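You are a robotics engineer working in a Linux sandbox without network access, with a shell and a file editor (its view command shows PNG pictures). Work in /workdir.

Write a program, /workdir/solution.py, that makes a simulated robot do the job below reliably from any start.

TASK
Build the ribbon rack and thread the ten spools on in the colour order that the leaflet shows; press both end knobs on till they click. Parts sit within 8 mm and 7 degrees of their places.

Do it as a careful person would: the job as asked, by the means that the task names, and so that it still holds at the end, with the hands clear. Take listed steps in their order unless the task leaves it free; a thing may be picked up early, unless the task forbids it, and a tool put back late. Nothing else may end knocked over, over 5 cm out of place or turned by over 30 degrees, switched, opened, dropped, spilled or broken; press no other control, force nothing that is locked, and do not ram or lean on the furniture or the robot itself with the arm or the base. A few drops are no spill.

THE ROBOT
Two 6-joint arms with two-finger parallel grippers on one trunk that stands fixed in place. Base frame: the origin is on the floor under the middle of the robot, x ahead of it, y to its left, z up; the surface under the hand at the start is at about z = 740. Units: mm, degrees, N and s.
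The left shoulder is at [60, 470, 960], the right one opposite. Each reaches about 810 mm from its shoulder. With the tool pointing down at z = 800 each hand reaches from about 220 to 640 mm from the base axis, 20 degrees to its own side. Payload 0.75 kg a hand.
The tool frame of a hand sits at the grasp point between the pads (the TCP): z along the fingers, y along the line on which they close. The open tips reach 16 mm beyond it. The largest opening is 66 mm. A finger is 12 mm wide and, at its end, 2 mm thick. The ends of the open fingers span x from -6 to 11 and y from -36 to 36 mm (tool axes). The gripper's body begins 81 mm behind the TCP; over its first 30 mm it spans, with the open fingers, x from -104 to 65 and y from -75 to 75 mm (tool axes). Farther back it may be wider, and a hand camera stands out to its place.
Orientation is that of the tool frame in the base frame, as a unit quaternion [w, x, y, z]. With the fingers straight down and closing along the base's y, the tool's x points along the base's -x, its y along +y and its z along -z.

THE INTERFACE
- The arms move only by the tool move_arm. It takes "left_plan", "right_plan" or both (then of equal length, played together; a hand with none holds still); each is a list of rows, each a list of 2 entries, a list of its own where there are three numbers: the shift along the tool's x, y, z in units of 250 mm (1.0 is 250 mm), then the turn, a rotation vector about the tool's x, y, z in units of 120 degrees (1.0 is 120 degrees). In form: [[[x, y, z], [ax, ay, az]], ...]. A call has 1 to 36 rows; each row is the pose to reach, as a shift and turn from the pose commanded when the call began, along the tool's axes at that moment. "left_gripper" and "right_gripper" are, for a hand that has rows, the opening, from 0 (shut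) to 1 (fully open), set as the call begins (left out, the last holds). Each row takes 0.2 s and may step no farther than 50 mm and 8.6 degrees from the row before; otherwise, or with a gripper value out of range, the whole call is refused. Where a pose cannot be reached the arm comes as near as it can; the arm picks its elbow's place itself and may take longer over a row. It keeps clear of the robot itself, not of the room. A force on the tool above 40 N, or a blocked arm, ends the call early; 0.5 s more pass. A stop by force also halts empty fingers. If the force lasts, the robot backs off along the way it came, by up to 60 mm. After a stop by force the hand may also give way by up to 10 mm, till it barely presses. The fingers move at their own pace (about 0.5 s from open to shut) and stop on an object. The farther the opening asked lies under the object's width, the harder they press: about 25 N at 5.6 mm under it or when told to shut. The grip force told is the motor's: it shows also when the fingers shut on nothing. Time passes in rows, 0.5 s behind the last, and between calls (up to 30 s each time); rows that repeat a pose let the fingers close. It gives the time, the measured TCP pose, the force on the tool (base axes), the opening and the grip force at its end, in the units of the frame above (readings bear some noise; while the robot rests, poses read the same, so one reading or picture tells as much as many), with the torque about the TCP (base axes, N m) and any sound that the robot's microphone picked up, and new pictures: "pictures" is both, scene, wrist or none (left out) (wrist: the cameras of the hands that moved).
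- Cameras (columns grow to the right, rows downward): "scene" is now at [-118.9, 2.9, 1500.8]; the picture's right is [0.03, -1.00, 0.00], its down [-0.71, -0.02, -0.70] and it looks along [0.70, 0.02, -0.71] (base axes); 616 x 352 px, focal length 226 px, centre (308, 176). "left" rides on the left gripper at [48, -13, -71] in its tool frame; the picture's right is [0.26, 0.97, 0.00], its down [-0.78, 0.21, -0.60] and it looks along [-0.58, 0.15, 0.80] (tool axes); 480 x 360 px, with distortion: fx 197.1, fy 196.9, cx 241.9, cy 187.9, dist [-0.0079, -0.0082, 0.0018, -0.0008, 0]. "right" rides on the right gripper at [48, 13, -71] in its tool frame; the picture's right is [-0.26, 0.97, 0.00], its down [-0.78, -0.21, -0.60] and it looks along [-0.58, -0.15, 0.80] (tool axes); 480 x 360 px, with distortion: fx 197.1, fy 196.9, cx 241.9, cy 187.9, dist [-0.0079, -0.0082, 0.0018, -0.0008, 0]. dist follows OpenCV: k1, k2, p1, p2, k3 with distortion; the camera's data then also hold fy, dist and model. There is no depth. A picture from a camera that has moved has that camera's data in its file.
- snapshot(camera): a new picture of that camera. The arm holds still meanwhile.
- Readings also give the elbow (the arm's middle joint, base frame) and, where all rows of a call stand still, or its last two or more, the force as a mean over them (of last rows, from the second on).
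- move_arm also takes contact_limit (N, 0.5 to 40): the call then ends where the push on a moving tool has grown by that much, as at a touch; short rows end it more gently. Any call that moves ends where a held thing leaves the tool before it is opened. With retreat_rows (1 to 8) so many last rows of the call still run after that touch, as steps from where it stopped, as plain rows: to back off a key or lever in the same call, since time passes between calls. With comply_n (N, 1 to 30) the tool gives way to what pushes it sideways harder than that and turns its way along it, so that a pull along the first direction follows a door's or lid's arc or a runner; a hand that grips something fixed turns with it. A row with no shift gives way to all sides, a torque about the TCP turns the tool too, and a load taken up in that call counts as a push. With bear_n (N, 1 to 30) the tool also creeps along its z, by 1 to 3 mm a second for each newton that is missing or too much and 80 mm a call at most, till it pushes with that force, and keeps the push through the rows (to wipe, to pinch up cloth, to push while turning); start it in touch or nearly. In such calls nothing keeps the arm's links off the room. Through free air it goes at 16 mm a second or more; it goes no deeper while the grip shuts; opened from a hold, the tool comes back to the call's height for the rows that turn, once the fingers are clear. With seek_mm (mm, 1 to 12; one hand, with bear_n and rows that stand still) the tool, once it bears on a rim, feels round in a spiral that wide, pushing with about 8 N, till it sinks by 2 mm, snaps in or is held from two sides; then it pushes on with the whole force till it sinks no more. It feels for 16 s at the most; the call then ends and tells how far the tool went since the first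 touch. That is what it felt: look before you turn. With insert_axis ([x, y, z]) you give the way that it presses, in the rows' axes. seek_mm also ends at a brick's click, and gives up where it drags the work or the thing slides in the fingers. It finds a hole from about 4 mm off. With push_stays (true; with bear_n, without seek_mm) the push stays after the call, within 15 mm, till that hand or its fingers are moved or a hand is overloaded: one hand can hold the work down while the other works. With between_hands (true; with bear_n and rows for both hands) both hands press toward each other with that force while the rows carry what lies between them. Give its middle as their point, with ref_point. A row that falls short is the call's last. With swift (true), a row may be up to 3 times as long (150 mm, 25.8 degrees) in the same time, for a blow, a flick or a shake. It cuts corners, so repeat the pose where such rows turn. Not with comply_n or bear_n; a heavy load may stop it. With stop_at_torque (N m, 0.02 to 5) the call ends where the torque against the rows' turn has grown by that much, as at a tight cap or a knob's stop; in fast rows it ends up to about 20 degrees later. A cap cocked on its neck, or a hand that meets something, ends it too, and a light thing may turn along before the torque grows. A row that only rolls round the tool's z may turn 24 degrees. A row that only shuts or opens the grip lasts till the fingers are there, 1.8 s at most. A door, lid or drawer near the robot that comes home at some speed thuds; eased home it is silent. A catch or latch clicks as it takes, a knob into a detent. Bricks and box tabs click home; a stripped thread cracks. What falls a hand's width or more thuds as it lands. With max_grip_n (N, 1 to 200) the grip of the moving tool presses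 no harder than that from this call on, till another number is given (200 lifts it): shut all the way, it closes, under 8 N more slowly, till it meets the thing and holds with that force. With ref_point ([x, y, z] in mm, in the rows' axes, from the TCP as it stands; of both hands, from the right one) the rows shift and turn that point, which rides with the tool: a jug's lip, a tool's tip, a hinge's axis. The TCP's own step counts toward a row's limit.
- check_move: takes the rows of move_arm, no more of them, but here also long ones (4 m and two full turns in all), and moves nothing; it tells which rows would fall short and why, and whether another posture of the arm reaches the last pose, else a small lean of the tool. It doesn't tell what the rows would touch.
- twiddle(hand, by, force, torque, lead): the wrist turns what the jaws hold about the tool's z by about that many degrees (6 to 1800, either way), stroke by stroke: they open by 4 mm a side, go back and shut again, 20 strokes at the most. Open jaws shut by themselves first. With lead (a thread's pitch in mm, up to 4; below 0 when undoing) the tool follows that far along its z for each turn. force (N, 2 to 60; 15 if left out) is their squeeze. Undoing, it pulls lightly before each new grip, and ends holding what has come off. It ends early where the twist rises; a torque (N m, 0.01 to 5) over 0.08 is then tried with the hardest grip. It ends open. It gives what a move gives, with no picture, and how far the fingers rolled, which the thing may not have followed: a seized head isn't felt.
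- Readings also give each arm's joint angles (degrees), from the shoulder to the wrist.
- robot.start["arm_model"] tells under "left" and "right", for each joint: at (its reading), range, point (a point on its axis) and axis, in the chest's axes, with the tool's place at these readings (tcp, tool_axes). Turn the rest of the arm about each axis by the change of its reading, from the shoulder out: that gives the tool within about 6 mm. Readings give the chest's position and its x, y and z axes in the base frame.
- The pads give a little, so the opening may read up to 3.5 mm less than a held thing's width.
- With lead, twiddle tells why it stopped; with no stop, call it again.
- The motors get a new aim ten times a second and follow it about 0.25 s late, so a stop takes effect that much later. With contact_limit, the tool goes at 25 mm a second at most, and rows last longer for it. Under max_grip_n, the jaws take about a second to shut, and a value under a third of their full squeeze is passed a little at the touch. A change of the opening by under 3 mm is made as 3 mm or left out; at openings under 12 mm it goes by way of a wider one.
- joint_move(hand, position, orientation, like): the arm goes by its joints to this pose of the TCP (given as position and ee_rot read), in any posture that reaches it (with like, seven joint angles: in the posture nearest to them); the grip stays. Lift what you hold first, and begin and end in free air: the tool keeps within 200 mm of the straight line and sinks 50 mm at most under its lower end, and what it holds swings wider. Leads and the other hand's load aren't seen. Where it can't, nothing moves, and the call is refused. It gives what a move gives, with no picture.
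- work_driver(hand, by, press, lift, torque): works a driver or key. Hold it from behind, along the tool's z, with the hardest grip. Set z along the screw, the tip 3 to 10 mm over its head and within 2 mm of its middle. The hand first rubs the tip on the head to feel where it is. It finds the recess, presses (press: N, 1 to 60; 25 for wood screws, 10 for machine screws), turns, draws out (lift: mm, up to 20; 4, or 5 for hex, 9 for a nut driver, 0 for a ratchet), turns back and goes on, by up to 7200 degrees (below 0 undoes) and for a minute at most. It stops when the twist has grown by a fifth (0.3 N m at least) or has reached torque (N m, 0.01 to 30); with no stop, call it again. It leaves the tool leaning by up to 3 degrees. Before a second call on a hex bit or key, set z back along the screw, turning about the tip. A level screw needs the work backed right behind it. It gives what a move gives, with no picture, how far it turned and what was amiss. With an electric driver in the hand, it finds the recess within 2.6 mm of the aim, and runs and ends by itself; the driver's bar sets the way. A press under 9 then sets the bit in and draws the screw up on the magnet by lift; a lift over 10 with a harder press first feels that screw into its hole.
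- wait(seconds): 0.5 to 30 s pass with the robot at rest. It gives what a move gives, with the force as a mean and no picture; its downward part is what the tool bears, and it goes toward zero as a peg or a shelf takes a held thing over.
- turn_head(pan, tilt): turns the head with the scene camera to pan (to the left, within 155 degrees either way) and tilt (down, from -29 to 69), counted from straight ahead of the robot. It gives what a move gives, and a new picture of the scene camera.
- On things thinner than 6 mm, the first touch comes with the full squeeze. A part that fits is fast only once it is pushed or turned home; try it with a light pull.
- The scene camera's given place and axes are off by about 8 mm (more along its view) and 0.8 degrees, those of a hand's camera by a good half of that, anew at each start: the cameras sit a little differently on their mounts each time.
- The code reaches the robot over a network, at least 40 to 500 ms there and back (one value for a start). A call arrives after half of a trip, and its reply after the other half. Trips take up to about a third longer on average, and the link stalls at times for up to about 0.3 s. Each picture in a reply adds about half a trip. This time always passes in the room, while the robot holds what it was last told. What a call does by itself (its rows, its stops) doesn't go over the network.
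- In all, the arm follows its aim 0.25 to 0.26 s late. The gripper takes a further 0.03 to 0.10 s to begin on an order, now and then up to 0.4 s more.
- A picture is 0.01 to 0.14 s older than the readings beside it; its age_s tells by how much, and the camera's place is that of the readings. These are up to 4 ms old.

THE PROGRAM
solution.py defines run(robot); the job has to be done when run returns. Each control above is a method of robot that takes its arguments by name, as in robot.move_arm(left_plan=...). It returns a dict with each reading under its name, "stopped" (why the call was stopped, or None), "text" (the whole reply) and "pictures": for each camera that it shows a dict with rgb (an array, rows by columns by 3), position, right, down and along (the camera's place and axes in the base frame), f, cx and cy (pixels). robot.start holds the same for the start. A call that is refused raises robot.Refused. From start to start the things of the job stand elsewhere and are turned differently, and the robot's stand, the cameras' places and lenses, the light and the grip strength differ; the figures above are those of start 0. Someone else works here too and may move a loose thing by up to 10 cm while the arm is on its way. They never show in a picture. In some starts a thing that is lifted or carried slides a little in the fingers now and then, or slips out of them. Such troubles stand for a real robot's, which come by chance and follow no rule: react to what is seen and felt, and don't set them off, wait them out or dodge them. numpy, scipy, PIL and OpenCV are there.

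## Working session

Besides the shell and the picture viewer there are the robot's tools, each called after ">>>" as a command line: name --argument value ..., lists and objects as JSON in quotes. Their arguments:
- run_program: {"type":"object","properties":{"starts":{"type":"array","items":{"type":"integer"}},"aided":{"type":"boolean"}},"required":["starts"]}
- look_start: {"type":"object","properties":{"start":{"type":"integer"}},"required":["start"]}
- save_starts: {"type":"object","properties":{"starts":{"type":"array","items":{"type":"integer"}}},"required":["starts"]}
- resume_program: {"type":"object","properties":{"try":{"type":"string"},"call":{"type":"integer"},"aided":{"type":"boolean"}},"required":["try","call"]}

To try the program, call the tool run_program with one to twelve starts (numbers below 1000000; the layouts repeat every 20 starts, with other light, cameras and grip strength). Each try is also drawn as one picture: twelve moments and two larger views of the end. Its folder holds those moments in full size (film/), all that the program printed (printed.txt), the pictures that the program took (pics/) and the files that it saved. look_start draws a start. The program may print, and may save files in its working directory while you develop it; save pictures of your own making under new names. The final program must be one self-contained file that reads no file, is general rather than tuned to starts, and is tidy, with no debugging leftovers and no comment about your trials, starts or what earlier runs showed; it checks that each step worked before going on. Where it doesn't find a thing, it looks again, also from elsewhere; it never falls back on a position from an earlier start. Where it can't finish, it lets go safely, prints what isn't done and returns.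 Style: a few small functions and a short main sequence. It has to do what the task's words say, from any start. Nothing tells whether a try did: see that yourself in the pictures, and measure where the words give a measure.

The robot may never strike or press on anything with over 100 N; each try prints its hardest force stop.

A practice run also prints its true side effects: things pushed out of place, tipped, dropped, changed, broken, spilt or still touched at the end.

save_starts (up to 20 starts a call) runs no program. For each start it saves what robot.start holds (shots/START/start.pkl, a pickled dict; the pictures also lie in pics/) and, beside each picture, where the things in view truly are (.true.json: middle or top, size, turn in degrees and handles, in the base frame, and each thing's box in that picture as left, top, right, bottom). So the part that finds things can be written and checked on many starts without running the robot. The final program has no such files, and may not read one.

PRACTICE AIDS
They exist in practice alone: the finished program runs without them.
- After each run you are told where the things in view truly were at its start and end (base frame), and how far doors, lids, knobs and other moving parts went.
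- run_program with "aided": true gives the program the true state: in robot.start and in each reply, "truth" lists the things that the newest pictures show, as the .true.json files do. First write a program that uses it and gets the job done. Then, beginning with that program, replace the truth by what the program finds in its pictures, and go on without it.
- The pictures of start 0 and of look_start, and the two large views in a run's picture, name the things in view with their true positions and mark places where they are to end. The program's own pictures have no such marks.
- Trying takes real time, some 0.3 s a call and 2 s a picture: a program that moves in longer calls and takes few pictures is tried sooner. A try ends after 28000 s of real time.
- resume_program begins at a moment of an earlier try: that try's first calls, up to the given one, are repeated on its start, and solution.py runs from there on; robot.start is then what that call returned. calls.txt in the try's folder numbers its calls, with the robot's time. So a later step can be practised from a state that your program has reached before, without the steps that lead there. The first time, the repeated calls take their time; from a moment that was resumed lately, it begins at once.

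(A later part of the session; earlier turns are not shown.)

```bash
cd /workdir; cat src/h_fitting.py src/z_main.py
```

```text
# ---------------------------------------------------------------- leading parts in

def sideways(way):
    """Unit vectors across a way: a zero one first, then up, down and to both sides."""
    up = unit(np.cross(way, X)) * np.sign(np.cross(way, X) @ (0, .1, 1))
    return np.array([0 * up, up, -up, np.cross(way, up), np.cross(up, way)])


class Seat:
    """A part's place on another one and the straight way into it. `lead` is the part's leading point,
    which meets the way's mouth `depth` mm before the place and may be `play` mm off to go in.
    A part with wide holes may take one of several `leans` on its way."""

    def __init__(self, part, parent, place, way, lead, depth, play, leans=(0,)):
        self.part, self.parent, self.local = part, parent, pose(place)
        self.way, self.lead, self.depth, self.play = way, lead * way, depth, play
        self.stances = np.concatenate([turned(X, lean) @ part.symmetries for lean in leans])

    def pose(self, short=0.):
        return self.parent.pose @ self.local @ pose(-short * self.way)

    def goals(self, end=0):
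        """The part's stances before the mouth and `end` mm short of the place."""
        return [self.pose(short) @ self.stances for short in (self.depth + 20, end)]

    def stance(self):
        """The stance that the part is nearest to."""
        return self.stances[np.trace(inv(self.pose() @ self.stances) @ self.part.pose, axis1=1, axis2=2).argmax()]

    def aim(self, short):
        """Where the part is led to, to be so far short of its place."""
        return self.pose(short) @ self.stance()

    def error(self):
        """How far the part's leading point is short of its place and to the side of its way, and the part's tilt."""
        T = inv(self.pose()) @ self.part.pose @ inv(self.stance())
        shift = (T @ (*self.lead, 1))[:3] - self.lead
        return -shift @ self.way, norm(np.cross(shift, self.way)), angle(T[:3, :3] @ self.way, self.way)

    def direction(self):
        return self.pose()[:3, :3] @ self.way

    def mouth(self):
        return (self.pose(self.depth) @ (*self.lead, 1))[:3]


def advance(arm, seat, end, shift=0 * X, look=False):
    """Moves the held part along its way until it is `end` mm short of its seat. Tells whether it got there."""
    start = seat.error()[0]
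    shorts = np.linspace(start, end, int(abs(start - end) / 4) + 2)[1:]
    path = arm.angles_for(np.array([tool_for(arm, pose(shift) @ seat.aim(short)) for short in shorts]))
    arm.follow(path, min(start, end) > seat.depth, look=look)
    return seat.error()[0] < end + 4


def feel(arm, seat):
    """Slides the held part around on the rim that it has met, ever wider. Returns the shift at which it sank in."""
    rim, across = seat.error()[0], sideways(seat.direction())[1::2]
    for k in range(7):
        shift = seat.play * (.35 + k / 10) * np.array([np.cos(1.25 * k), np.sin(1.25 * k)]) @ across
        advance(arm, seat, rim - 6, shift)
        if seat.error()[0] < rim - 3.3:
            return shift


def creep(arm, seat, end):
    """Moves the held part past the mouth of its way in short steps. Tells whether it got in."""
    shift, start = 0 * X, seat.depth + 5
    for short in np.linspace(start, end, round((start - end) / max(seat.play, 2.7)) + 1):
        if short < seat.error()[0] and not advance(arm, seat, short, shift):
            shift = feel(arm, seat)
            if shift is None:
                return False
    return True


def lead_in(bench, arm, seat):
    """Aims the held part at the mouth of its way and leads it in a little. Tells whether it is in."""
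    deep = min(12, .6 * seat.depth)
    for clear in (13, 8):
        advance(arm, seat, seat.depth + clear, look=True)
        bench.look(arm)
    entered = creep(arm, seat, seat.depth - deep)
    bench.touched()
    if entered:
        bench.belief.loosen(seat.part, SLIP / 4, axes=arm.tool.pose)
        bench.look(arm)
    return entered and seat.error()[0] < seat.depth - deep / 2


def back_out(bench, arm, seat):
    advance(arm, seat, seat.depth + 25, look=True)
    bench.look(arm)


def enter(bench, seat, end):
    """Leads a part into its way, by an arm that can take it on until it is `end` mm short of its seat.
    After a miss it backs out and aims anew. Returns the arm."""
    for _ in range(3):
        arm = bring(bench, seat.part, seat.goals(end))
        if seat.part is bench.upright:  # it hides the slot from the hand that holds it
            witness(bench, arm)
        if lead_in(bench, arm, seat):
            return arm
        back_out(bench, arm, seat)
        witness(bench, arm)
    raise Failure(f"the {seat.part.name} does not go in")


def feed(arm, start, stroke, mouth, step=11):
    """Moves the tool from a pose by a stroke, in short steps. Where it catches, it backs off and tries
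    again, tilted a little about the mouth of the way. Returns how much of the stroke is left."""
    way, distance = unit(stroke), norm(stroke)
    done = (arm.tool.pose - start)[:3, 3] @ way
    for side in np.vstack([1.2 * sideways(way), 2.6 * sideways(way)[1:]]):
        tilt = pose(mouth, np.cross(side, way)) @ pose(-mouth)
        gain = stride = 0
        while done < distance - 2.5 and gain >= stride / 2:
            stride = min(step, distance - done)
            arm.follow(arm.line(tilt @ pose((done + stride) * way) @ start, 4), free=False)
            gain = (arm.tool.pose - start)[:3, 3] @ way - done
            done += gain
        if done > distance - 4:
            break
        done -= 3
        arm.follow(arm.line(pose(done * way) @ start, 2), free=False)
    return distance - done


def insert(bench, arm, seat, end):
    """Leads the held part on along its way until it is `end` mm short of its seat."""
    short = seat.error()[0]
    feed(arm, tool_for(arm, seat.aim(short)), (short - end) * seat.direction(), seat.mouth())
    bench.touched()


def withdraw(bench, arm, seat, reason):
    """Takes the held part out of its way again."""
    bench.belief.loosen(seat.part, SLIP, axes=arm.tool.pose)
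    back_out(bench, arm, seat)
    raise Failure(f"the {seat.part.name} {reason}")


def deposit(bench, arm, seat, short=None):
    """Eases off, and notes that the held part now rests in its way, where it is or so far short of its seat."""
    arm.relax()
    T = seat.pose(seat.error()[0] if short is None else short)
    bench.belief.attach(seat.part, seat.parent)
    bench.belief.put(seat.part, T, spread(1, 1))


def borne(arm, slack):
    """Lowers the held part and tells whether it came to rest on something, within some slack."""
    start = arm.tool.pose
    arm.follow(arm.line(pose(-(slack + 10) * Z) @ start, 3), free=False)
    sunk = start[2, 3] - arm.tool.pose[2, 3]
    arm.follow(arm.line(pose(-slack / 2 * Z) @ start, 3), free=False)
    return sunk < slack + 6.5


# ---------------------------------------------------------------- pushing

@functools.cache
def pokes():
    """Tool poses in which the shut fingertips touch the origin from the side of +y, and their costs."""
    turns = combinations(range(0, 360, 10), (0, 15, 30, 40, 50, 60), range(0, 360, 30))
    poses = turned(Y, turns[:, 0]) @ turned(X, 90 + turns[:, 1]) @ turned(Z, turns[:, 2])
    tips = combinations(FINGER[0][1], (-2, 2), [TIP])
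    weights = np.exp(-placed(poses, tips)[..., 1])
    return poses @ pose(-weights @ tips / weights.sum(1, keepdims=True)), (turns[:, 1] / 60) ** 2


class Poke:
    """A push of the shut fingertips on the end of a part, which lies `end` mm along its y and may give way by
    a stroke. At first the hand only looks at the part. Within a with-block, the fingertips are at that end."""

    def __init__(self, bench, arm, part, end, stroke):
        self.bench, self.arm, self.part, self.outward = bench, arm, part, np.sign(end) * Y
        poses, cost = pokes()
        poses = pose(end * Y, 180 * (end < 0) * Z) @ poses
        cost = cost + leaning_cost(part.pose @ poses)
        for out, hover, opening in ((0, 0, 0), (-stroke, 0, 0), (15, 0, 0), (15, 45, OPEN)):
            good = np.isfinite(cost)
            tools = part.pose @ pose(out * self.outward) @ poses[good] @ back(hover)
            cost[good] += bench.cost(arm, tools, opening, [arm.other.tool] + [part] * (not hover))
        self.touch = poses[best(cost)]
        inspect(bench, arm, part, pose(15 * self.outward) @ self.touch @ back(45))

    def tool(self, out):
        """The tool's pose with the fingertips so far off the end."""
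        return self.part.pose @ pose(out * self.outward) @ self.touch

    def __enter__(self):
        self.arm.send([self.arm.command] * 2, opening=0)
        self.bench.slide(self.arm, self.tool(15))
        self.bench.slide(self.arm, self.tool(4), 4)
        self.arm.settle(2)

    def __exit__(self, *trouble):
        self.bench.touched()
        self.arm.follow(self.arm.line(self.tool(15), 5), free=False)
        self.bench.slide(self.arm, self.tool(15) @ back(45))
        self.arm.send([self.arm.command] * 2, opening=OPEN, look=True)
        self.bench.look(self.arm)


@functools.cache
def clamps():
    """Tool poses on a rod in which the fingers hold its head, and their costs."""
    turns = combinations(range(0, 360, 10), range(0, 61, 5), (90, 270))
    poses = turned(Y, turns[:, 0]) @ turned(X, 90 + turns[:, 1]) @ turned(Z, turns[:, 2])
    return pose((HEAD_LENGTH - 9) * Y) @ poses @ back(TIP - 7), (turns[:, 1] / 60) ** 2


@contextlib.contextmanager
def backed(bench, rod):
    """For a while, the left hand holds a rod by its head and keeps that against the upright."""
    arm, hover, (holds, cost) = bench.left, 40, clamps()
    for mm, opening in ((0, KNOB_WIDTH + SPARE), (hover, OPEN)):
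        cost = cost + bench.cost(arm, rod.pose @ holds @ back(mm), opening, [arm.other.tool])
    hold = holds[best(cost + leaning_cost(rod.pose @ holds))]
    inspect(bench, arm, rod, hold @ back(hover))
    shut_on(bench, arm, rod, hold, KNOB_WIDTH)
    try:
        arm.press(-4 * rod.pose[:3, 1], rod.along(HEAD_LENGTH))
        hang(bench, rod, 0, 1)
        bench.belief.loosen(rod.hole, spread(0, (.3, 0, .3)))
        bench.touched()
        yield
    finally:
        arm.relax()
        hang(bench, rod, 1, 2)
        let_go(bench, arm, hover)
        bench.look(arm)


def squeeze(bench, rod):
    """Both hands push toward each other along a rod in short, ever firmer pushes, until there is a click."""
    way = rod.pose[:3, 1]
    forces = np.minimum.outer((12, 17, 22, 27, 31, 31), 6.2 * np.array([1, 2, 3, 4, 5, 5, 4, 3, 2, 1, 0]))
    for left, right in zip(bench.left.pushes(-way, forces), bench.right.pushes(way, forces)):
        together({bench.left: left, bench.right: right})
        if bench.right.clicked:
            break
    rod.closed = bench.right.clicked
    hang(bench, rod, 1, 2)
    bench.touched()


# ---------------------------------------------------------------- the steps of the leaflet

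def fit_upright(bench):
    seat = Seat(bench.upright, bench.base, SLOT_FLOOR * Z, -Z, 0, BASE_TOP - SLOT_FLOOR, 2)
    arm = enter(bench, seat, 0)
    insert(bench, arm, seat, 0)
    arm.press(6 * seat.direction(), bench.upright.middle())
    if seat.error()[0] > 4:
        withdraw(bench, arm, seat, "jams in the slot")
    deposit(bench, arm, seat)
    let_go(bench, arm)
    bench.confirm(bench.upright)
    if seat.error()[0] > 3 or seat.error()[2] > 3.5:
        raise Failure("the upright is not down in its slot")


def hang(bench, rod, out, doubt, front=-np.inf):
    """Notes that a rod has slid, with its spools, until its head is about `out` mm from the upright.
    Something may have pushed the spools back as far as `front`, counted along the rod from its tip."""
    way, rod.parent = max(out, 0) - rod.sticking_out(), rod.hole
    bench.belief.put(rod, rod.hole.pose @ pose((UPRIGHT_HALF + max(out, 0)) * Y), spread((.01, doubt, .01), .001))
    bench.belief.loosen(rod.hole, spread(0, (.15, 0, .2)))
    front += rod.local[1, 3] - ROD_LENGTH
    for k, spool in reversed(list(enumerate(spool for spool in rod.spools if spool.parent is rod.hole))):
        limit = -UPRIGHT_HALF - (k + .5) * SPOOL_WIDTH
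        y = min(max(spool.local[1, 3] + way, front + SPOOL_WIDTH / 2), limit)
        slide = 1.5 + min(doubt, limit - y) / 2
        bench.belief.put(spool, rod.hole.pose @ pose((0, y, -SPOOL_PLAY)), spread((.3, slide, .2), (2, .1, 2)))
        front = y + SPOOL_WIDTH / 2


def push_home(bench, rod):
    """Pushes a rod in until its head meets the upright. The rods slide freely, so this is done more than once."""
    arm = bench.left
    if arm.held:
        hand_over(bench, arm, [])
    bench.park(arm.other)
    bench.belief.loosen(rod, spread(3 * Y, 0))
    poke = Poke(bench, arm, rod, HEAD_LENGTH, rod.sticking_out())
    if rod.sticking_out() > 1:
        with poke:
            start = poke.tool(4)
            hang(bench, rod, 0, 0)
            left = feed(arm, start, (poke.tool(0) - start)[:3, 3], rod.along(-60))
            arm.press(-3 * rod.pose[:3, 1], rod.along(HEAD_LENGTH))
            arm.relax()
            hang(bench, rod, left - 2, 1.5)
    if rod.sticking_out() > 3:
        raise Failure(f"the {rod.name} does not go all the way in")


def fit_rod(bench, rod):
    if not rod.rides_on(bench.upright):
        seat = Seat(rod, bench.upright, rod.hole.local[:3, 3] + UPRIGHT_HALF * Y, -Y, ROD_LENGTH, ROD_LENGTH, 2.7)
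        arm = enter(bench, seat, 72)
        insert(bench, arm, seat, 72)
        if seat.error()[0] > ROD_LENGTH - 25:
            withdraw(bench, arm, seat, "catches in its hole")
        deposit(bench, arm, seat)
        let_go(bench, arm)
        bench.confirm(rod)
    push_home(bench, rod)


def threaded_depth(bench, arm, seat, rods):
    """Looks at some rods, since one that was missed has been pushed back.
    Returns how far the held part is on the rod that it is on the least."""
    for rod in rods:
        hang(bench, rod, rod.sticking_out() + 2, 7, seat.depth - seat.error()[0] - 4)
    if arm is bench.right:
        bench.view(bench.left, np.mean([rod.along(HEAD_LENGTH + 3) for rod in rods], axis=0), 200, [], 35)
        bench.park(bench.left)
    bench.look(arm)
    lead = seat.part.pose @ inv(seat.stance()) @ (*seat.lead, 1)
    return min((inv(rod.pose) @ lead)[1] + ROD_LENGTH for rod in rods)


def thread(bench, seat, rods, slack, least=None):
    """Threads a part on the ends of rods and feels that they bear it. Where a `least` depth is given,
    that is checked in a picture too. Returns the arm, which is yet to let go."""
    arm, deep = enter(bench, seat, 0), min(seat.depth, 18)
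    for depth in (deep, deep - 6):  # drawing back leaves behind a rod that was only pushed along
        advance(arm, seat, seat.depth - depth)
    if borne(arm, slack):
        insert(bench, arm, seat, 0)
        if threaded_depth(bench, arm, seat, rods) > least if least else seat.depth - seat.error()[0] > 20:
            deposit(bench, arm, seat)
            return arm
    for rod in rods:
        hang(bench, rod, max(rod.sticking_out(), deep / 2), deep / 2)
    withdraw(bench, arm, seat, "missed the rod")


def fit_spool(bench, rod, spool):
    if spool.parent is not rod.hole:
        if rod.sticking_out() > 5:
            push_home(bench, rod)
        half = SPOOL_WIDTH / 2
        deep, shallow = (Seat(spool, rod, (depth - half - ROD_LENGTH) * Y, Y, half, depth, 5) for depth in (40, 28))
        easy = any(placing_costs(bench, arm, spool, deep.goals()).min() < 2 for arm in bench.arms)
        arm = thread(bench, deep if easy else shallow, [rod], SPOOL_PLAY)
        bench.belief.attach(spool, rod.hole)
        hang(bench, rod, rod.sticking_out() + .7, 2)
        let_go(bench, arm)
    bench.confirm(spool)


def fit_tie(bench):
    if bench.tie.parent is not bench.upright:
        for rod in bench.rods:
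            push_home(bench, rod)
        tips = placed(inv(bench.upright.pose), [rod.along(-ROD_LENGTH) for rod in bench.rods]).mean(0)
        depth = KNOB_BORE + 2 * TIE_HALF + 1
        place = tips + (depth - TIE_HALF) * Y
        seat = Seat(bench.tie, bench.upright, place, Y, TIE_HALF, depth, 3.5, leans=(0, -6, 6, -12, 12))
        arm = thread(bench, seat, bench.rods, 1.8, 11)
        bench.belief.put(bench.tie, pose(-1.8 * Z) @ bench.tie.pose, spread(1, 1.5))
        let_go(bench, arm)
    bench.confirm(bench.tie)


def press_on(bench, rod):
    """One hand backs the rod while the other leads the knob on. Then both press, and the knob is held
    until it has clicked. It is led a little high, since a rod's tip gives way upward only."""
    depth = KNOB_BORE + 1
    seat = Seat(rod.knob, rod, (0, depth - KNOB_HALF - ROD_LENGTH, .7), Y, KNOB_HALF, depth, 3.5)
    for _ in range(3):
        arm = bring(bench, rod.knob, seat.goals(4))
        with backed(bench, rod):
            arm.clicked = False
            if lead_in(bench, arm, seat) and borne(arm, 1.5):
                insert(bench, arm, seat, 4)
                squeeze(bench, rod)
                if rod.closed or borne(arm, 1.5):
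                    deposit(bench, arm, seat, 0 if rod.closed else 2)
                    return let_go(bench, arm)
            bench.belief.loosen(rod.knob, SLIP / 2, axes=arm.tool.pose)
            back_out(bench, arm, seat)
        witness(bench, arm)
    raise Failure(f"the {rod.knob.name} does not go on its rod")


def poke_on(bench, rod):
    """Presses a knob on by its end, where it can't slide in the fingers."""
    arm = bench.right
    with backed(bench, rod):
        poke, arm.clicked = Poke(bench, arm, rod.knob, -KNOB_HALF, 2), False
        with poke:
            arm.follow(arm.line(poke.tool(-1), 2), free=False)
            squeeze(bench, rod)
            bench.belief.loosen(rod.knob, spread(2 * Y, 0))
    if not rod.closed:
        raise Failure(f"the {rod.knob.name} does not click")


def fit_knob(bench, rod):
    if rod.knob.parent is not rod:
        push_home(bench, rod)
        press_on(bench, rod)
    bench.confirm(rod.knob)
    if not rod.closed:
        push_home(bench, rod)
        poke_on(bench, rod)


# ---------------------------------------------------------------- the job

TROUBLES = Failure, ArithmeticError, LookupError, ValueError


def survey(bench):
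    """Finds the kit and calibrates both arms on it."""
    for arm in bench.arms:
        arm.synchronise()
        arm.follow(arm.glide([PARKED]))
    bench.find_kit()
    for arm, spots in ((bench.right, [(-90, -200), (-20, -270), (-100, -230)]),
                       (bench.left, [(-60, -20), (-90, 130), (30, 140), (-20, 170)])):
        bench.park(arm.other)
        bench.pictures, lines = [], []
        for spot in spots:
            fit = bench.view(arm, bench.at(*spot, 10), 310, lines, room=90)
        if bench.kit not in fit.present:
            raise Failure("the kit is not to be seen")


def look_over(bench):
    """Looks at the rack from two sides and makes sure of each part that does not show as it should."""
    middle, lines = (bench.base.pose @ (0, -60, 70, 1))[:3], []
    arm = bench.nearer(middle)
    bench.park(arm.other)
    fits = [bench.view(arm, middle, 260, lines, room=50) for _ in range(2)]
    for part in bench.parts:
        seen, missed = (any(part in parts for parts in sets) for sets in zip(*[(f.present, f.absent) for f in fits]))
        if part.rides_on(bench.base) and missed and not seen:
            bench.confirm(part)


def finish(bench):
    for rod in bench.rods:
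        push_home(bench, rod)
    look_over(bench)


def recover(bench, afresh):
    """After a failure: notes what has left the fingers, and takes both hands out of the way.
    To start afresh, a held part is laid down."""
    for arm in bench.arms:
        if arm.dropped:
            bench.belief.attach(arm.dropped, bench.kit)
            bench.lose(arm.dropped)
            arm.dropped = None
        arm.relax()
        bench.back_off(arm)
        if arm.held and afresh:
            put_down(bench, arm)
    bench.touched()


def leaflet(bench):
    """The steps in their order: each one's name, its function and that function's arguments."""
    far, near = bench.rods
    steps = [("kit found", survey), ("upright", fit_upright)] + [(rod.name, fit_rod, rod) for rod in bench.rods]
    for pair in zip(near.spools, far.spools):
        steps += [(spool.name, fit_spool, rod, spool) for rod, spool in zip((near, far), pair)]
    steps += [("tie bar", fit_tie)] + [(rod.knob.name, fit_knob, rod) for rod in bench.rods]
    return steps + [("last check", finish)]


def still_open(bench):
    return [step for step in leaflet(bench) if step[0] not in bench.done]


def attempt(bench, failures):
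    """Does the first step that is open, after finding whatever has gone astray."""
    if failures:
        recover(bench, afresh=failures % 2 == 0)
    if "kit found" in bench.done:
        for arm in bench.arms:
            if arm.adrift:
                bench.park(arm)
        for part in bench.parts:
            if not part.shapes:
                bench.find(part)
        if failures % 2:
            look_over(bench)
    name, step, *arguments = still_open(bench)[0]
    step(bench, *arguments)
    bench.done.add(name)


def clear_hands(bench):
    for _ in range(3):
        try:
            recover(bench, afresh=True)
            for arm in bench.arms:
                bench.park(arm)
            return
        except TROUBLES as trouble:
            print(f"The hands are not clear yet: {trouble}.")


def run(robot):
    bench, in_a_row, in_all = Bench(robot), 0, 0
    while still_open(bench) and in_a_row < 8 and in_all < 30:
        try:
            attempt(bench, in_a_row)
            in_a_row = 0
        except TROUBLES as trouble:
            print(f"Trouble: {trouble}.")
            in_a_row, in_all = in_a_row + 1, in_all + 1
    clear_hands(bench)
    left = ", ".join(step[0] for step in still_open(bench))
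    print(f"Not done: {left}." if left else "The rack is built.")
```

```bash
cd /workdir; tail -n 8 m1.txt; tail -n 8 m2.txt; cat devtools.py; cat src/g_handling.py
```

```text
12 purple spool R:w47,z[0.0.5-0.9] st0.9 (2s)
12 yellow spool R:w47,z[0.0.3-1.] st0.8 (2s)
12 pink spool R:w47,z[0.0.5-0.9] st0.9 (1s)
12 green spool R:w47,z[-0.-0.3-1.] st0.8 (3s)
12 grey spool R:w47,z[0.0.5-0.9] st0.9 (2s)
12 teal spool R:w47,z[0.0.3-1.] st0.7 (2s)
12 black spool R:w47,z[0.0.3-1.] st1.1 (2s)
12 tie bar L:w7.6,z[0.1-0.3-0.9] stinf/0 R:w7.6,z[-0.10.9-0.3] st0.2/0 viewL:200[0.2-0.1-1.] (12s)
11 tie bar L:w7.6,z[-0.-0.2-1.] st0.1/0 (9s)
11 far knob L:w20,z[-0.30.-1.] stinf R:w24,z[-0.1.-0.1] st0.3 clampL z[-0.  -0.6 -0.8] at[ 0. 15.  7.] strain0.0 q[36. 88.] sqR z[ 0.6  0.3 -0.8] x[ 0.2 -1.  -0.2] at[ -2.  -3. -11.] strain0.0 q[ 54.  59.  45. -26.  44. -27.] clampL z[-0.  -0.6 -0.8] at[ 0. 15.  7.] strain0.0 q[36. 88.] POKE z[ 0.1  0.8 -0.6] x[-0.1  0.6  0.8] strain0.0 q[39. 57. 56. 57. 39. 87.] (29s)
11 near knob L:w20,z[-0.30.-1.] stinf R:w24,z[-0.1.-0.1] st0.1 clampL z[-0.  -0.6 -0.8] at[ 0. 15.  7.] strain0.0 q[ 24. 111.] sqR z[ 0.3  0.3 -0.9] x[ 0.1 -1.  -0.3] at[ -2.  -3. -11.] strain0.0 q[ 57.  52.  53.  -7.  52. -32.] clampL z[-0.  -0.6 -0.8] at[ 0. 15.  7.] strain0.0 q[ 24. 111.] POKE z[ 0.   0.8 -0.6] x[0.  0.6 0.8] strain0.0 q[43. 47. 76. 67. 38. 84.] (33s)
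11 last check viewL:260[0.1-0.2-1.] viewL:260[0.30.4-0.8] (6s)
11 calls 537
16 upright L:w42,z[-0.-0.-1.] st0.0 viewR:256[0.40.7-0.6] (1s)
16 far rod L:w11,z[0.30.-1.] viewR:190[0.0.4-0.9] st0.1 (3s)
16 near rod L:w11,z[-0.-0.-1.] viewR:190[-0.0.5-0.9] st0.1 (3s)
"""Development helpers: recording, overlays, replay, checkpoints."""
import sys, os, pickle, time, glob, traceback, copy
import numpy as np, cv2
np.set_printoptions(suppress=True, precision=2, linewidth=200)
import re
STD = re.compile(r'^(time|left_|right_|chest|head pan|left joints allow|right joints allow)')
def notes(r): return ' | '.join(l for l in r.get('text', '').split('\n') if not STD.match(l) and not l.startswith('stops so far'))
def pack(r):
    r = dict(r); r['pictures'] = {k: dict(p, rgb=cv2.imencode('.png', p['rgb'])[1]) for k, p in r.get('pictures', {}).items()}
    return r
def unpack(r):
    r = dict(r); r['pictures'] = {k: dict(p, rgb=cv2.imdecode(p['rgb'], 1)) for k, p in r.get('pictures', {}).items()}
    return r
class Recorder:
    def __init__(s, robot, first=0):
        s.robot, s.start, s.Refused, s.calls = robot, robot.start, robot.Refused, first
        s.file = open('replies.pkl', 'wb'); pickle.dump(('start', {}, pack(robot.start)), s.file); s.reply = robot.start
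    def __getattr__(s, name):
        f = getattr(s.robot, name)
        def call(**kw):
            try: r = f(**kw)
            except s.Refused as e:
                print('REFUSED', name, e); raise
            s.calls += 1; s.reply = r
            pickle.dump((name, kw, pack(r)), s.file); s.file.flush()
            if name != 'snapshot' and (notes(r) or r.get('stopped')): log(f'  [{s.calls}] {name}', {k: v for k, v in kw.items() if 'plan' not in k}, r.get('stopped'), '::', notes(r)[:400])
            return r
        return call
def records(folder):
    f = open(folder + '/replies.pkl', 'rb'); out = []
    while True:
        try: out.append(pickle.load(f))
        except Exception: return out
def overlay(m, fit, name, s=2):
    p = fit.picture
    im = cv2.resize(p.rgb.astype(np.uint8)[..., ::-1], None, fx=s, fy=s, interpolation=cv2.INTER_CUBIC)
    try:
        e = m.Edges(p, fit.belief.bodies(), list(fit.agreement)); e.match(np.full(len(e.owner), 2.))
        good = (e.weights > 0) & (np.linalg.norm(e.found - e.pixels, axis=1) < e.tolerance)
        for u, g in zip(e.pixels, good):
            cv2.circle(im, tuple(np.round(((u + .5) * s - .5) * 16).astype(int)), 14, (0, 255, 0) if g else (0, 0, 255), -1, cv2.LINE_AA, 4)
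    except Exception as ex: print('overlay', ex)
    if 'head' not in p.camera.name: im = cv2.rotate(im, cv2.ROTATE_180)
    cv2.imwrite(name, im, [cv2.IMWRITE_JPEG_QUALITY, 88])
def brief(fit):
    return ' '.join(f'{b.name.split()[0]}:{n}/{a:.2f}/{fit.colour.get(b, -1):.2f}{"" if b in fit.present else "!" if b in fit.absent else "?"}' for b, (n, a) in fit.agreement.items() if b in fit.absent or b.name == 'kit' or b in FOCUS or 'hand' in getattr(b.parent, 'name', ''))
FOCUS = []

def instrument(m, rec):
    """Logs looks, failures and lags of a run."""
    os.makedirs('ov', exist_ok=True); os.makedirs('ck', exist_ok=True); lags = []
    observe = m.Bench.observe
    def obs(self, shot, camera):
        t = time.time(); fit = observe(self, shot, camera)
        log(f'[{rec.calls}] {camera.name} {time.time()-t:.1f}s', brief(fit)); overlay(m, fit, f'ov/{rec.calls:03d}.jpg')
        for arm in self.arms:
            if arm.held: log('    held', arm.held.local[:3, 3].round(1), arm.held.local[:3, 1].round(3) * 57.3, 'base', m.gap(self.base.local, np.eye(4))[[0,1,5]].round(1), 'upr', m.gap(self.upright.local, np.eye(4))[[1,3]].round(1))
        return fit
    m.Bench.observe = obs
    follow = m.Arm.follow
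    def fol(self, path, *a, **kw):
        before = self.angles; ok = follow(self, path, *a, **kw)
        lags.append((self.side, before, self.aim, self.command, self.angles, self.direction.copy(), self.moved.copy(), ok, len(path)))
        log(f'   [{rec.calls}] {self.side[0]} n{len(path)} miss', (self.pose_at(self.angles)[:3, 3] - self.pose_at(self.aim)[:3, 3]).round(1), 'q', self.angles.round(), 'F', self.force, 'open', self.opening)
        return ok
    m.Arm.follow = fol
    pick = m.pick
    def pk(bench, part, *a, **k):
        FOCUS[:] = [part]; log('== pick', part.name); return pick(bench, part, *a, **k)
    m.pick = pk
    advance = m.advance
    def adv(arm, seat, end, *a, **k):
        r = advance(arm, seat, end, *a, **k)
        T = np.linalg.inv(seat.pose()) @ seat.part.pose @ np.linalg.inv(seat.stance())
        log(f'  advance to {end - seat.depth:.0f}: at {seat.error()[0] - seat.depth:.1f}', np.delete((T @ (*seat.lead, 1))[:3] - seat.lead, abs(seat.way).argmax()).round(1), 'tilt', m.gap(T, np.eye(4))[3:].round(1), 'F', arm.force, '' if r else 'BLOCKED')
        return r
    m.advance = adv
    def wrap(owner, name, before=None, after=None):
        f = getattr(owner, name)
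        def g(*a, **k):
            n, t = rec.calls, time.time()
            if before: before(*a, **k)
            try: r = f(*a, **k)
            except Exception as e:
                if not isinstance(e, m.Failure) and not getattr(e, 'told', 0): traceback.print_exc(file=sys.stdout)
                if not getattr(e, 'told', 0): e.told = 1; log(f'!! [{rec.calls}] FAILURE in {name}: {e} @', [x.name for x in traceback.extract_tb(e.__traceback__) if x.name not in ('g', 'fol', 'adv', 'ch', 'pk')])
                raise
            if after: log(f'  [{n}-{rec.calls}] {name}', after(r, *a, **k))
            return r
        setattr(owner, name, g)
    def focus(part, text): FOCUS[:] = [part]; log(text, part.name)
    wrap(m, 'feed', after=lambda r, arm, start, stroke, *a: f'{np.linalg.norm(stroke):.0f}: left {r:.1f}')
    wrap(m, 'borne', after=lambda r, arm, slack: r)
    wrap(m, 'squeeze', after=lambda r, bench, way: bench.left.clicked)
    wrap(m, 'shut_on', after=lambda r, bench, arm, part, *a: (arm.side, part.name, arm.opening, arm.tool.pose[:3, 2]))
    wrap(m, 'hand_over', lambda bench, giver, goals: log('== hand over', giver.held.name), lambda r, *a: r.side)
    wrap(m, 'put_down', lambda bench, arm: log('== put down', arm.held.name))
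    wrap(m, 'push_home', lambda bench, rod: focus(rod, '== push home'), lambda r, bench, rod: round(rod.sticking_out(), 1))
    wrap(m.Bench, 'find', lambda bench, part: focus(part, '== find'), lambda r, bench, part: m.gap(part.pose, bench.kit.pose))
    wrap(m.Bench, 'locate', after=lambda r, bench, part, *a: (m.gap(r[0], bench.kit.pose), round(r[1], 2)))
    wrap(m.Bench, 'confirm', lambda bench, part: FOCUS.__setitem__(slice(None), [part]), lambda r, bench, part: (part.name, r, m.gap(part.local, np.eye(4))))
    wrap(m, 'recover', lambda bench, afresh: log('== recover', afresh)); wrap(m, 'witness', lambda bench, arm: log('== witness')); wrap(m, 'feel', lambda arm, seat: log('== feel'), lambda r, *a: r)
    wrap(m, 'threaded_depth', after=lambda r, bench, arm, seat, rods: (round(r, 1), [round(rod.sticking_out(), 1) for rod in rods], [round(bench.belief.cov[bench.belief.span(rod), bench.belief.span(rod)][1, 1] ** .5, 1) for rod in rods]))
    wrap(m, 'lead_in', after=lambda r, bench, arm, seat: (arm.side, r, np.round(seat.error(), 1)))
    wrap(m, 'look_over', lambda bench: log('== look over')); wrap(m, 'attempt')
    together = m.together
    def tog(commands):
        r = together(commands); log(f'  [{rec.calls}] together', *[f'F {a.force} at {(a.tool.pose - a.pose_at(a.aim))[:3, 3].round(1)}' for a in commands]); return r
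    m.together = tog
    for name in [n for n in dir(m) if n.startswith('fit_') or n in ('survey', 'finish')]:
        def before(bench, *a, name=name):
            checkpoint(bench, f'step{rec.calls:03d}'); log('#####', name, *[getattr(x, 'name', x) for x in a], 'time', rec.reply['time'])
        wrap(m, name, before)
    choose = m.choose
    def ch(bench, part, *a, **k):
        t = time.time(); r = choose(bench, part, *a, **k); log(f'  choose {time.time() - t:.1f}s', r[0].side, 'tool z', (part.pose @ r[1])[:3, 2], 'x', (part.pose @ r[1])[:3, 0], 'at', r[1][:3, 3]); return r
    m.choose = ch
def log(*a):
    with open('log.txt', 'a') as f: print(*a, file=f)
def checkpoint(bench, name, **extra):
    rec = bench.robot; pics = bench.pictures
    for o in [bench] + bench.arms: o.robot = None
    bench.pictures = []
    pickle.dump((rec.calls, bench, extra), open(f'{name}.pkl' if '/' in name else f'ck_{name}.pkl', 'wb'))
    bench.pictures = pics
    for o in [bench] + bench.arms: o.robot = rec
    if '/' not in name: log('## checkpoint', name, 'call', rec.calls)
def restore(path, rec=None):
    calls, bench, extra = pickle.load(open('/workdir/runs/' + path, 'rb'))
    if rec: rec.calls = calls
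    for o in [bench] + bench.arms: o.robot = rec
    bench.arms[1].other, bench.arms[0].other = bench.arms
    return bench
def refresh(m, bench):
    """Gives the parts of an old checkpoint their present models."""
    import types
    start = pickle.load(open('/workdir/shots/0/start.pkl', 'rb')); new = m.Bench(types.SimpleNamespace(start=start))
    for old, part in zip([bench.kit] + bench.parts, [new.kit] + new.parts):
        for key in ('corners', 'skin', 'model', 'symmetries', 'rests', 'grips', 'widths', 'costs', 'placers'): setattr(old, key, getattr(part, key))
        if old.shapes: old.shapes = part.shapes or part.model
    bench.room.shapes = m.room_shapes(); bench.rails = m.Frame('rails', bench.kit, shapes=bench.kit.shapes[1:])
    for arm in bench.arms: arm.__dict__.setdefault('adrift', False)
    for arm in bench.arms: arm.tool.shapes = m.hand_shapes(round(arm.opening))
    return bench
def resume(m, robot, path):
    """Runs the main loop from a checkpoint."""
    rec = Recorder(robot); bench = refresh(m, restore(path, rec)); instrument(m, rec)
    m.Bench.__init__ = lambda self, robot: setattr(self, '__dict__', vars(bench))
    for arm in bench.arms: arm.shot = None
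    return rec, bench
def looks(m, run):
    """Yields (call, bench after the look, picture) of a run."""
    folder = glob.glob('/workdir/runs/' + run + '*')[0]; R = records(folder); cks = sorted(glob.glob(folder + '/ck/*.pkl'))
    calls = [int(os.path.basename(c)[:-4]) for c in cks]
    with_pictures = [k for k, r in enumerate(R) if k and r[2]['pictures']]
    first = calls[0] - with_pictures[0]
    for call, ck in zip(calls, cks):
        bench = restore(ck.split('/runs/')[1]); r = unpack(R[call - first][2])
        for arm in bench.arms:
            if arm.side in r['pictures']: yield call, bench, m.Picture(r['pictures'][arm.side], arm.camera)


# ---------------------------------------------------------------- picking and handing over

HANDOVER = 4  # what a handover costs beside a poor posture or a tight fit
SPARE = 16  # how much wider than a part the fingers are before they shut on it
STAGE = (380, 0, 920)  # a place in free air that both hands reach well


def leaning_cost(tools):
    return (angle(tools[..., :3, 2], -Z) / 70) ** 4


def askew(stances):
    """The cost of each stance of a part for leaning away from the first one."""
    return 150 * (1 - abs(stances[:, :3, 1] @ stances[0, :3, 1]))


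def grip_costs(bench, arm, part, goals, spare, ignore):
    """The cost of each grip (columns) in each stance of a part (rows), over some goals.
    A goal is a pose in all its stances. At the last goal the hand also has to come or go."""
    tools = [stances[:, None] @ part.grips for stances in goals]
    cost = leaning_cost(tools[-1]) + askew(goals[-1])[:, None]
    for T, weight in [(T, 1 / len(tools)) for T in tools] + [(tools[-1] @ back(mm), .3) for mm in (HOVER / 2, HOVER)]:
        cost[cost > 8] = np.inf
        for width in np.unique(part.widths):
            good = np.isfinite(cost) & (part.widths == width)
            cost[good] += weight * bench.cost(arm, T[good], min(width + spare, OPEN), ignore)
    return cost


def placing_costs(bench, arm, part, goals):
    """What each grip costs for bringing a part to some goals."""
    able = goals and arm.side in part.placers
    cost = grip_costs(bench, arm, part, goals, 10, [part, arm.other.tool]).min(0) if able else np.inf
    return part.costs + np.minimum(cost, 3 * HANDOVER)


def second_grips(part, hold, width, costs):
    """The cost of each stance and grip while another hand has the part by `hold`."""
    cost = np.tile(np.where(costs < costs.min() + 3, costs, np.inf), (len(part.symmetries), 1))
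    holds = part.symmetries[:, None] @ part.grips
    cost[angle(holds[..., :3, 2], hold[:3, 2]) < 60] = np.inf
    first = [Frame("hand", None, hold, hand_shapes(round(opening))) for opening in (width, width + 10)]
    for mm, own in itertools.product((0, 20), np.unique(part.widths)):
        good = np.isfinite(cost) & (part.widths == own)
        for opening, hand in ((min(own + SPARE, OPEN), first[0]), (own, first[1])):
            cost[good] += crowding(clearance([hand], holds[good] @ back(mm), hand_points(round(opening))) - 4) / 2
    return cost


def taking_costs(bench, arm, part, spare):
    """The cost of each stance and grip for picking a part up.
    A knob lies so low that the fingers could catch on its rails as they shut."""
    stances = part.pose @ part.symmetries
    cost = grip_costs(bench, arm, part, [pose(40 * Z) @ stances, stances], spare, [arm.other.tool])
    if part in (rod.knob for rod in bench.rods):
        for width in np.unique(part.widths):
            good = np.isfinite(cost) & (part.widths == width)
            room = clearance([bench.rails], (stances[:, None] @ part.grips)[good], hand_points(round(width)), 3)
            cost[good] += np.where(room < 2.5, np.inf, 0)
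    return cost


def choose(bench, part, goals, spare):
    """The hand, its pose on the part and the part's width there that best suit picking and placing."""
    placing = {arm: placing_costs(bench, arm, part, goals) for arm in bench.arms}
    options = []
    for arm in bench.arms:
        take = taking_costs(bench, arm, part, spare)
        holds = part.symmetries[take.argmin(0)] @ part.grips
        options += zip(take.min(0) + placing[arm], take.min(0) + part.costs, itertools.repeat(arm), holds, part.widths)
    totals, takes = np.transpose([option[:2] for option in options])
    for k in np.argsort(takes)[:16]:
        arm, hold, width = options[k][2:]
        if takes[k] + HANDOVER + placing[arm.other].min() < totals.min():
            totals[k] = min(totals[k], takes[k] + HANDOVER + second_grips(part, hold, width, placing[arm.other]).min())
    return options[best(totals)][2:]


def inspect(bench, arm, part, hover):
    """Takes the open hand to a pose near a part, and makes sure of the part from there."""
    bench.travel(arm, arm.angles_for(part.pose @ hover), opening=OPEN, look=True)
    if not bench.confirm(part):
        bench.travel(arm, arm.angles_for(part.pose @ hover))


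def shut_on(bench, arm, part, hold, width, spare=SPARE):
    """Shuts the fingers on a part, coming from the place above its grip."""
    bench.slide(arm, part.pose @ hold @ back(22), opening=width + spare, look=True)
    bench.look(arm)
    bench.slide(arm, part.pose @ hold @ back(4), 10)
    arm.settle(2)
    bench.slide(arm, part.pose @ hold, 5)
    arm.settle(1.3)
    arm.send([arm.command] * 3, opening=0)
    if not arm.holds(width):
        arm.send([arm.command] * 3, opening=width + spare)
        bench.belief.loosen(part, spread(3, 5))
        part.costs = part.costs + RANDOM.uniform(0, 1, len(part.costs))  # so that other grips get their turn
        raise Failure(f"the fingers missed the {part.name}")
    arm.width = width


def grasp(bench, arm, part, hold, *widths):
    shut_on(bench, arm, part, hold, *widths)
    bench.belief.attach(part, arm.tool)
    part.local = pose(-(part.local @ hold)[1, 3] * Y) @ part.local  # the fingers centre it
    bench.belief.loosen(part, spread((.7, 1, .7), (.8, .7, .8)), axes=arm.tool.pose)
    arm.held = part


def let_go(bench, arm, hover=HOVER):
    """Opens the fingers and draws the hand back."""
    arm.held = None
    arm.send([arm.command] * 2, opening=arm.width + 14)
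    bench.slide(arm, arm.tool.pose @ back(hover), look=True)


def witness(bench, arm):
    """Lets the other hand look at the held part from the side, where a slip shows best.
    A rod is held up between the arms for that, since its tilt takes a close view."""
    if arm.held in bench.rods:
        bench.travel(arm, arm.angles_for(pose(STAGE, -45 * np.sign(arm.origin[1, 3]) * X) @ DOWN))
    bench.belief.loosen(arm.held, SLIP, axes=arm.tool.pose)
    edgewise = (arm.tool.pose @ ROLLS[::2])[:, :3, 0]
    bench.view(arm.other, arm.held.middle(), 190, list(edgewise), 25, arm.held)
    bench.park(arm.other)


def take(bench, part, goals):
    """Grasps a part where it lies. In a tight place, the fingers open less."""
    try:
        spare = SPARE
        arm, hold, width = choose(bench, part, goals, spare)
    except Failure:
        spare = SPARE / 2
        arm, hold, width = choose(bench, part, goals, spare)
    bench.park(arm.other)
    inspect(bench, arm, part, hold @ back(HOVER))
    grasp(bench, arm, part, hold, width, spare)
    return arm


def pick(bench, part, goals):
    """Picks a part up. One that can't be taken is looked at anew, since it may lie otherwise than believed."""
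    for arm in bench.arms:
        if arm.held:
            put_down(bench, arm)
    try:
        arm = take(bench, part, goals)
    except Failure:
        if part.parent is bench.kit:
            bench.lose(part)
        raise
    bench.slide(arm, pose(45 * Z) @ arm.tool.pose, 10, look=True)
    bench.look(arm)
    if part in bench.rods:
        witness(bench, arm)
    return arm


def meeting(bench, giver, holds, costs):
    """The pose of the held part at which the other hand best takes it, and which of some holds it uses."""
    taker, part = giver.other, giver.held
    places = combinations((300, 370, 440), (-60, 0, 60), (900, 950))
    poses = pose(np.resize(places, (5400, 3)), Rotation.random(5400, random_state=0).as_rotvec(degrees=True))
    tools = {giver: poses @ inv(part.local) + 0 * holds[:, None], taker: poses @ holds[:, None]}
    stations = [(arm, T @ back(mm)) for arm, T in tools.items() for mm in (0, HOVER)]
    cost = costs[:, None] + sum(strain(arm.angles_for(T)) + leaning_cost(T) / 8 for arm, T in stations) / 2
    few = np.unravel_index(np.argsort(cost, axis=None)[:200], cost.shape)
    k = best(cost[few] + sum(bench.cost(arm, T[few], OPEN, [part, arm.other.tool], 10) for arm, T in stations))
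    return poses[few[1][k]], few[0][k]


def hand_over(bench, giver, goals):
    """Passes the held part to the other hand, by the grip that is best for bringing it to some goals."""
    taker, part = giver.other, giver.held
    placing = placing_costs(bench, taker, part, goals)
    if goals and placing.min() >= 3 * HANDOVER:  # only the giver can place it, so it has to come back
        first = placing_costs(bench, giver, part, goals)
        placing = part.costs / 3 + [second_grips(part, *grip, first).min() for grip in zip(part.grips, part.widths)]
    cost = second_grips(part, inv(part.local), giver.width, placing)
    stances, grips = np.unravel_index(np.argsort(cost, axis=None)[:12], cost.shape)
    holds = part.symmetries[stances] @ part.grips[grips]
    T, k = meeting(bench, giver, holds, cost[stances, grips])
    bench.park(taker)
    bench.travel(giver, giver.angles_for(tool_for(giver, T)), look=True)
    bench.look(giver)
    bench.travel(taker, taker.angles_for(part.pose @ holds[k] @ back(HOVER)), opening=OPEN, look=True)
    bench.look(taker)
    grasp(bench, taker, part, holds[k], part.widths[grips[k]])
    let_go(bench, giver)
    bench.belief.loosen(part, SLIP / 3, axes=taker.tool.pose)
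    bench.park(giver)
    bench.look(taker)
    return taker


def tool_for(arm, T):
    """Where the tool has to be for its part to be at T."""
    return T @ inv(arm.held.local)


def stance_costs(bench, arm, goals):
    """What it costs to bring the held part to some goals, in each of their stances."""
    if arm.side not in arm.held.placers:
        return np.full(len(goals[0]), np.inf)
    tools = [tool_for(arm, stances) for stances in goals]
    cost = sum(bench.cost(arm, T, arm.width + 7, [arm.other.tool]) for T in tools) / len(tools)
    cost += .3 * bench.cost(arm, tools[-1] @ back(HOVER), arm.width + 10, [arm.other.tool])
    return cost + leaning_cost(tools[-1]) + askew(goals[-1])


def bring(bench, part, goals):
    """Brings a part to the first of some goals, in a hand that can take it on through the others."""
    arm = next((arm for arm in bench.arms if arm.held is part), None) or pick(bench, part, goals)
    cost = stance_costs(bench, arm, goals)
    for _ in range(2):
        if cost.min() > HANDOVER and cost.min() > HANDOVER + placing_costs(bench, arm.other, part, goals).min():
            arm = hand_over(bench, arm, goals)
            cost = stance_costs(bench, arm, goals)
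    bench.park(arm.other)
    bench.travel(arm, arm.angles_for(tool_for(arm, goals[0][best(cost)])), look=True)
    bench.look(arm)
    return arm


def put_down(bench, arm):
    """Lays the held part on a free spot of the mat."""
    part = arm.held
    stances = np.concatenate([pose(turn=rest) @ part.symmetries for rest in part.rests])
    stances = stances[np.argsort(leaning_cost(tool_for(arm, stances)))[:4]]
    corners = placed(stances, part.corners)
    stances = pose(-np.c_[corners.mean(1)[:, :2], corners[..., 2].min(1)]) @ stances
    count = 1000
    drops = RANDOM.choice((3, 8, 14), count)
    spots = np.transpose([RANDOM.uniform(low + 30, high - 30, count) for low, high in MAT] + [drops])
    poses = bench.kit.pose @ pose(spots, np.outer(RANDOM.uniform(0, 360, count), Z)) @ np.resize(stances, (count, 4, 4))
    tools = tool_for(arm, poses)
    obstacles = bench.obstacles(arm, [bench.kit])[1:] + [bench.rails]
    cost = drops / 3 + leaning_cost(tools) + bench.cost(arm, tools, arm.width + 14)
    cost += 2 * crowding(clearance(obstacles, pose(np.outer(2 - drops, Z)) @ poses, part.skin[0]))
    T = tools[best(cost)]
    bench.travel(arm, arm.angles_for(pose(40 * Z) @ T))
    bench.slide(arm, pose(-2 * Z) @ T, 8)
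    bench.belief.attach(part, bench.kit)
    bench.belief.loosen(part, spread(3, 4))
    let_go(bench, arm)
    if len(part.rests) > 1:  # it may have tipped over
        bench.lose(part)
```

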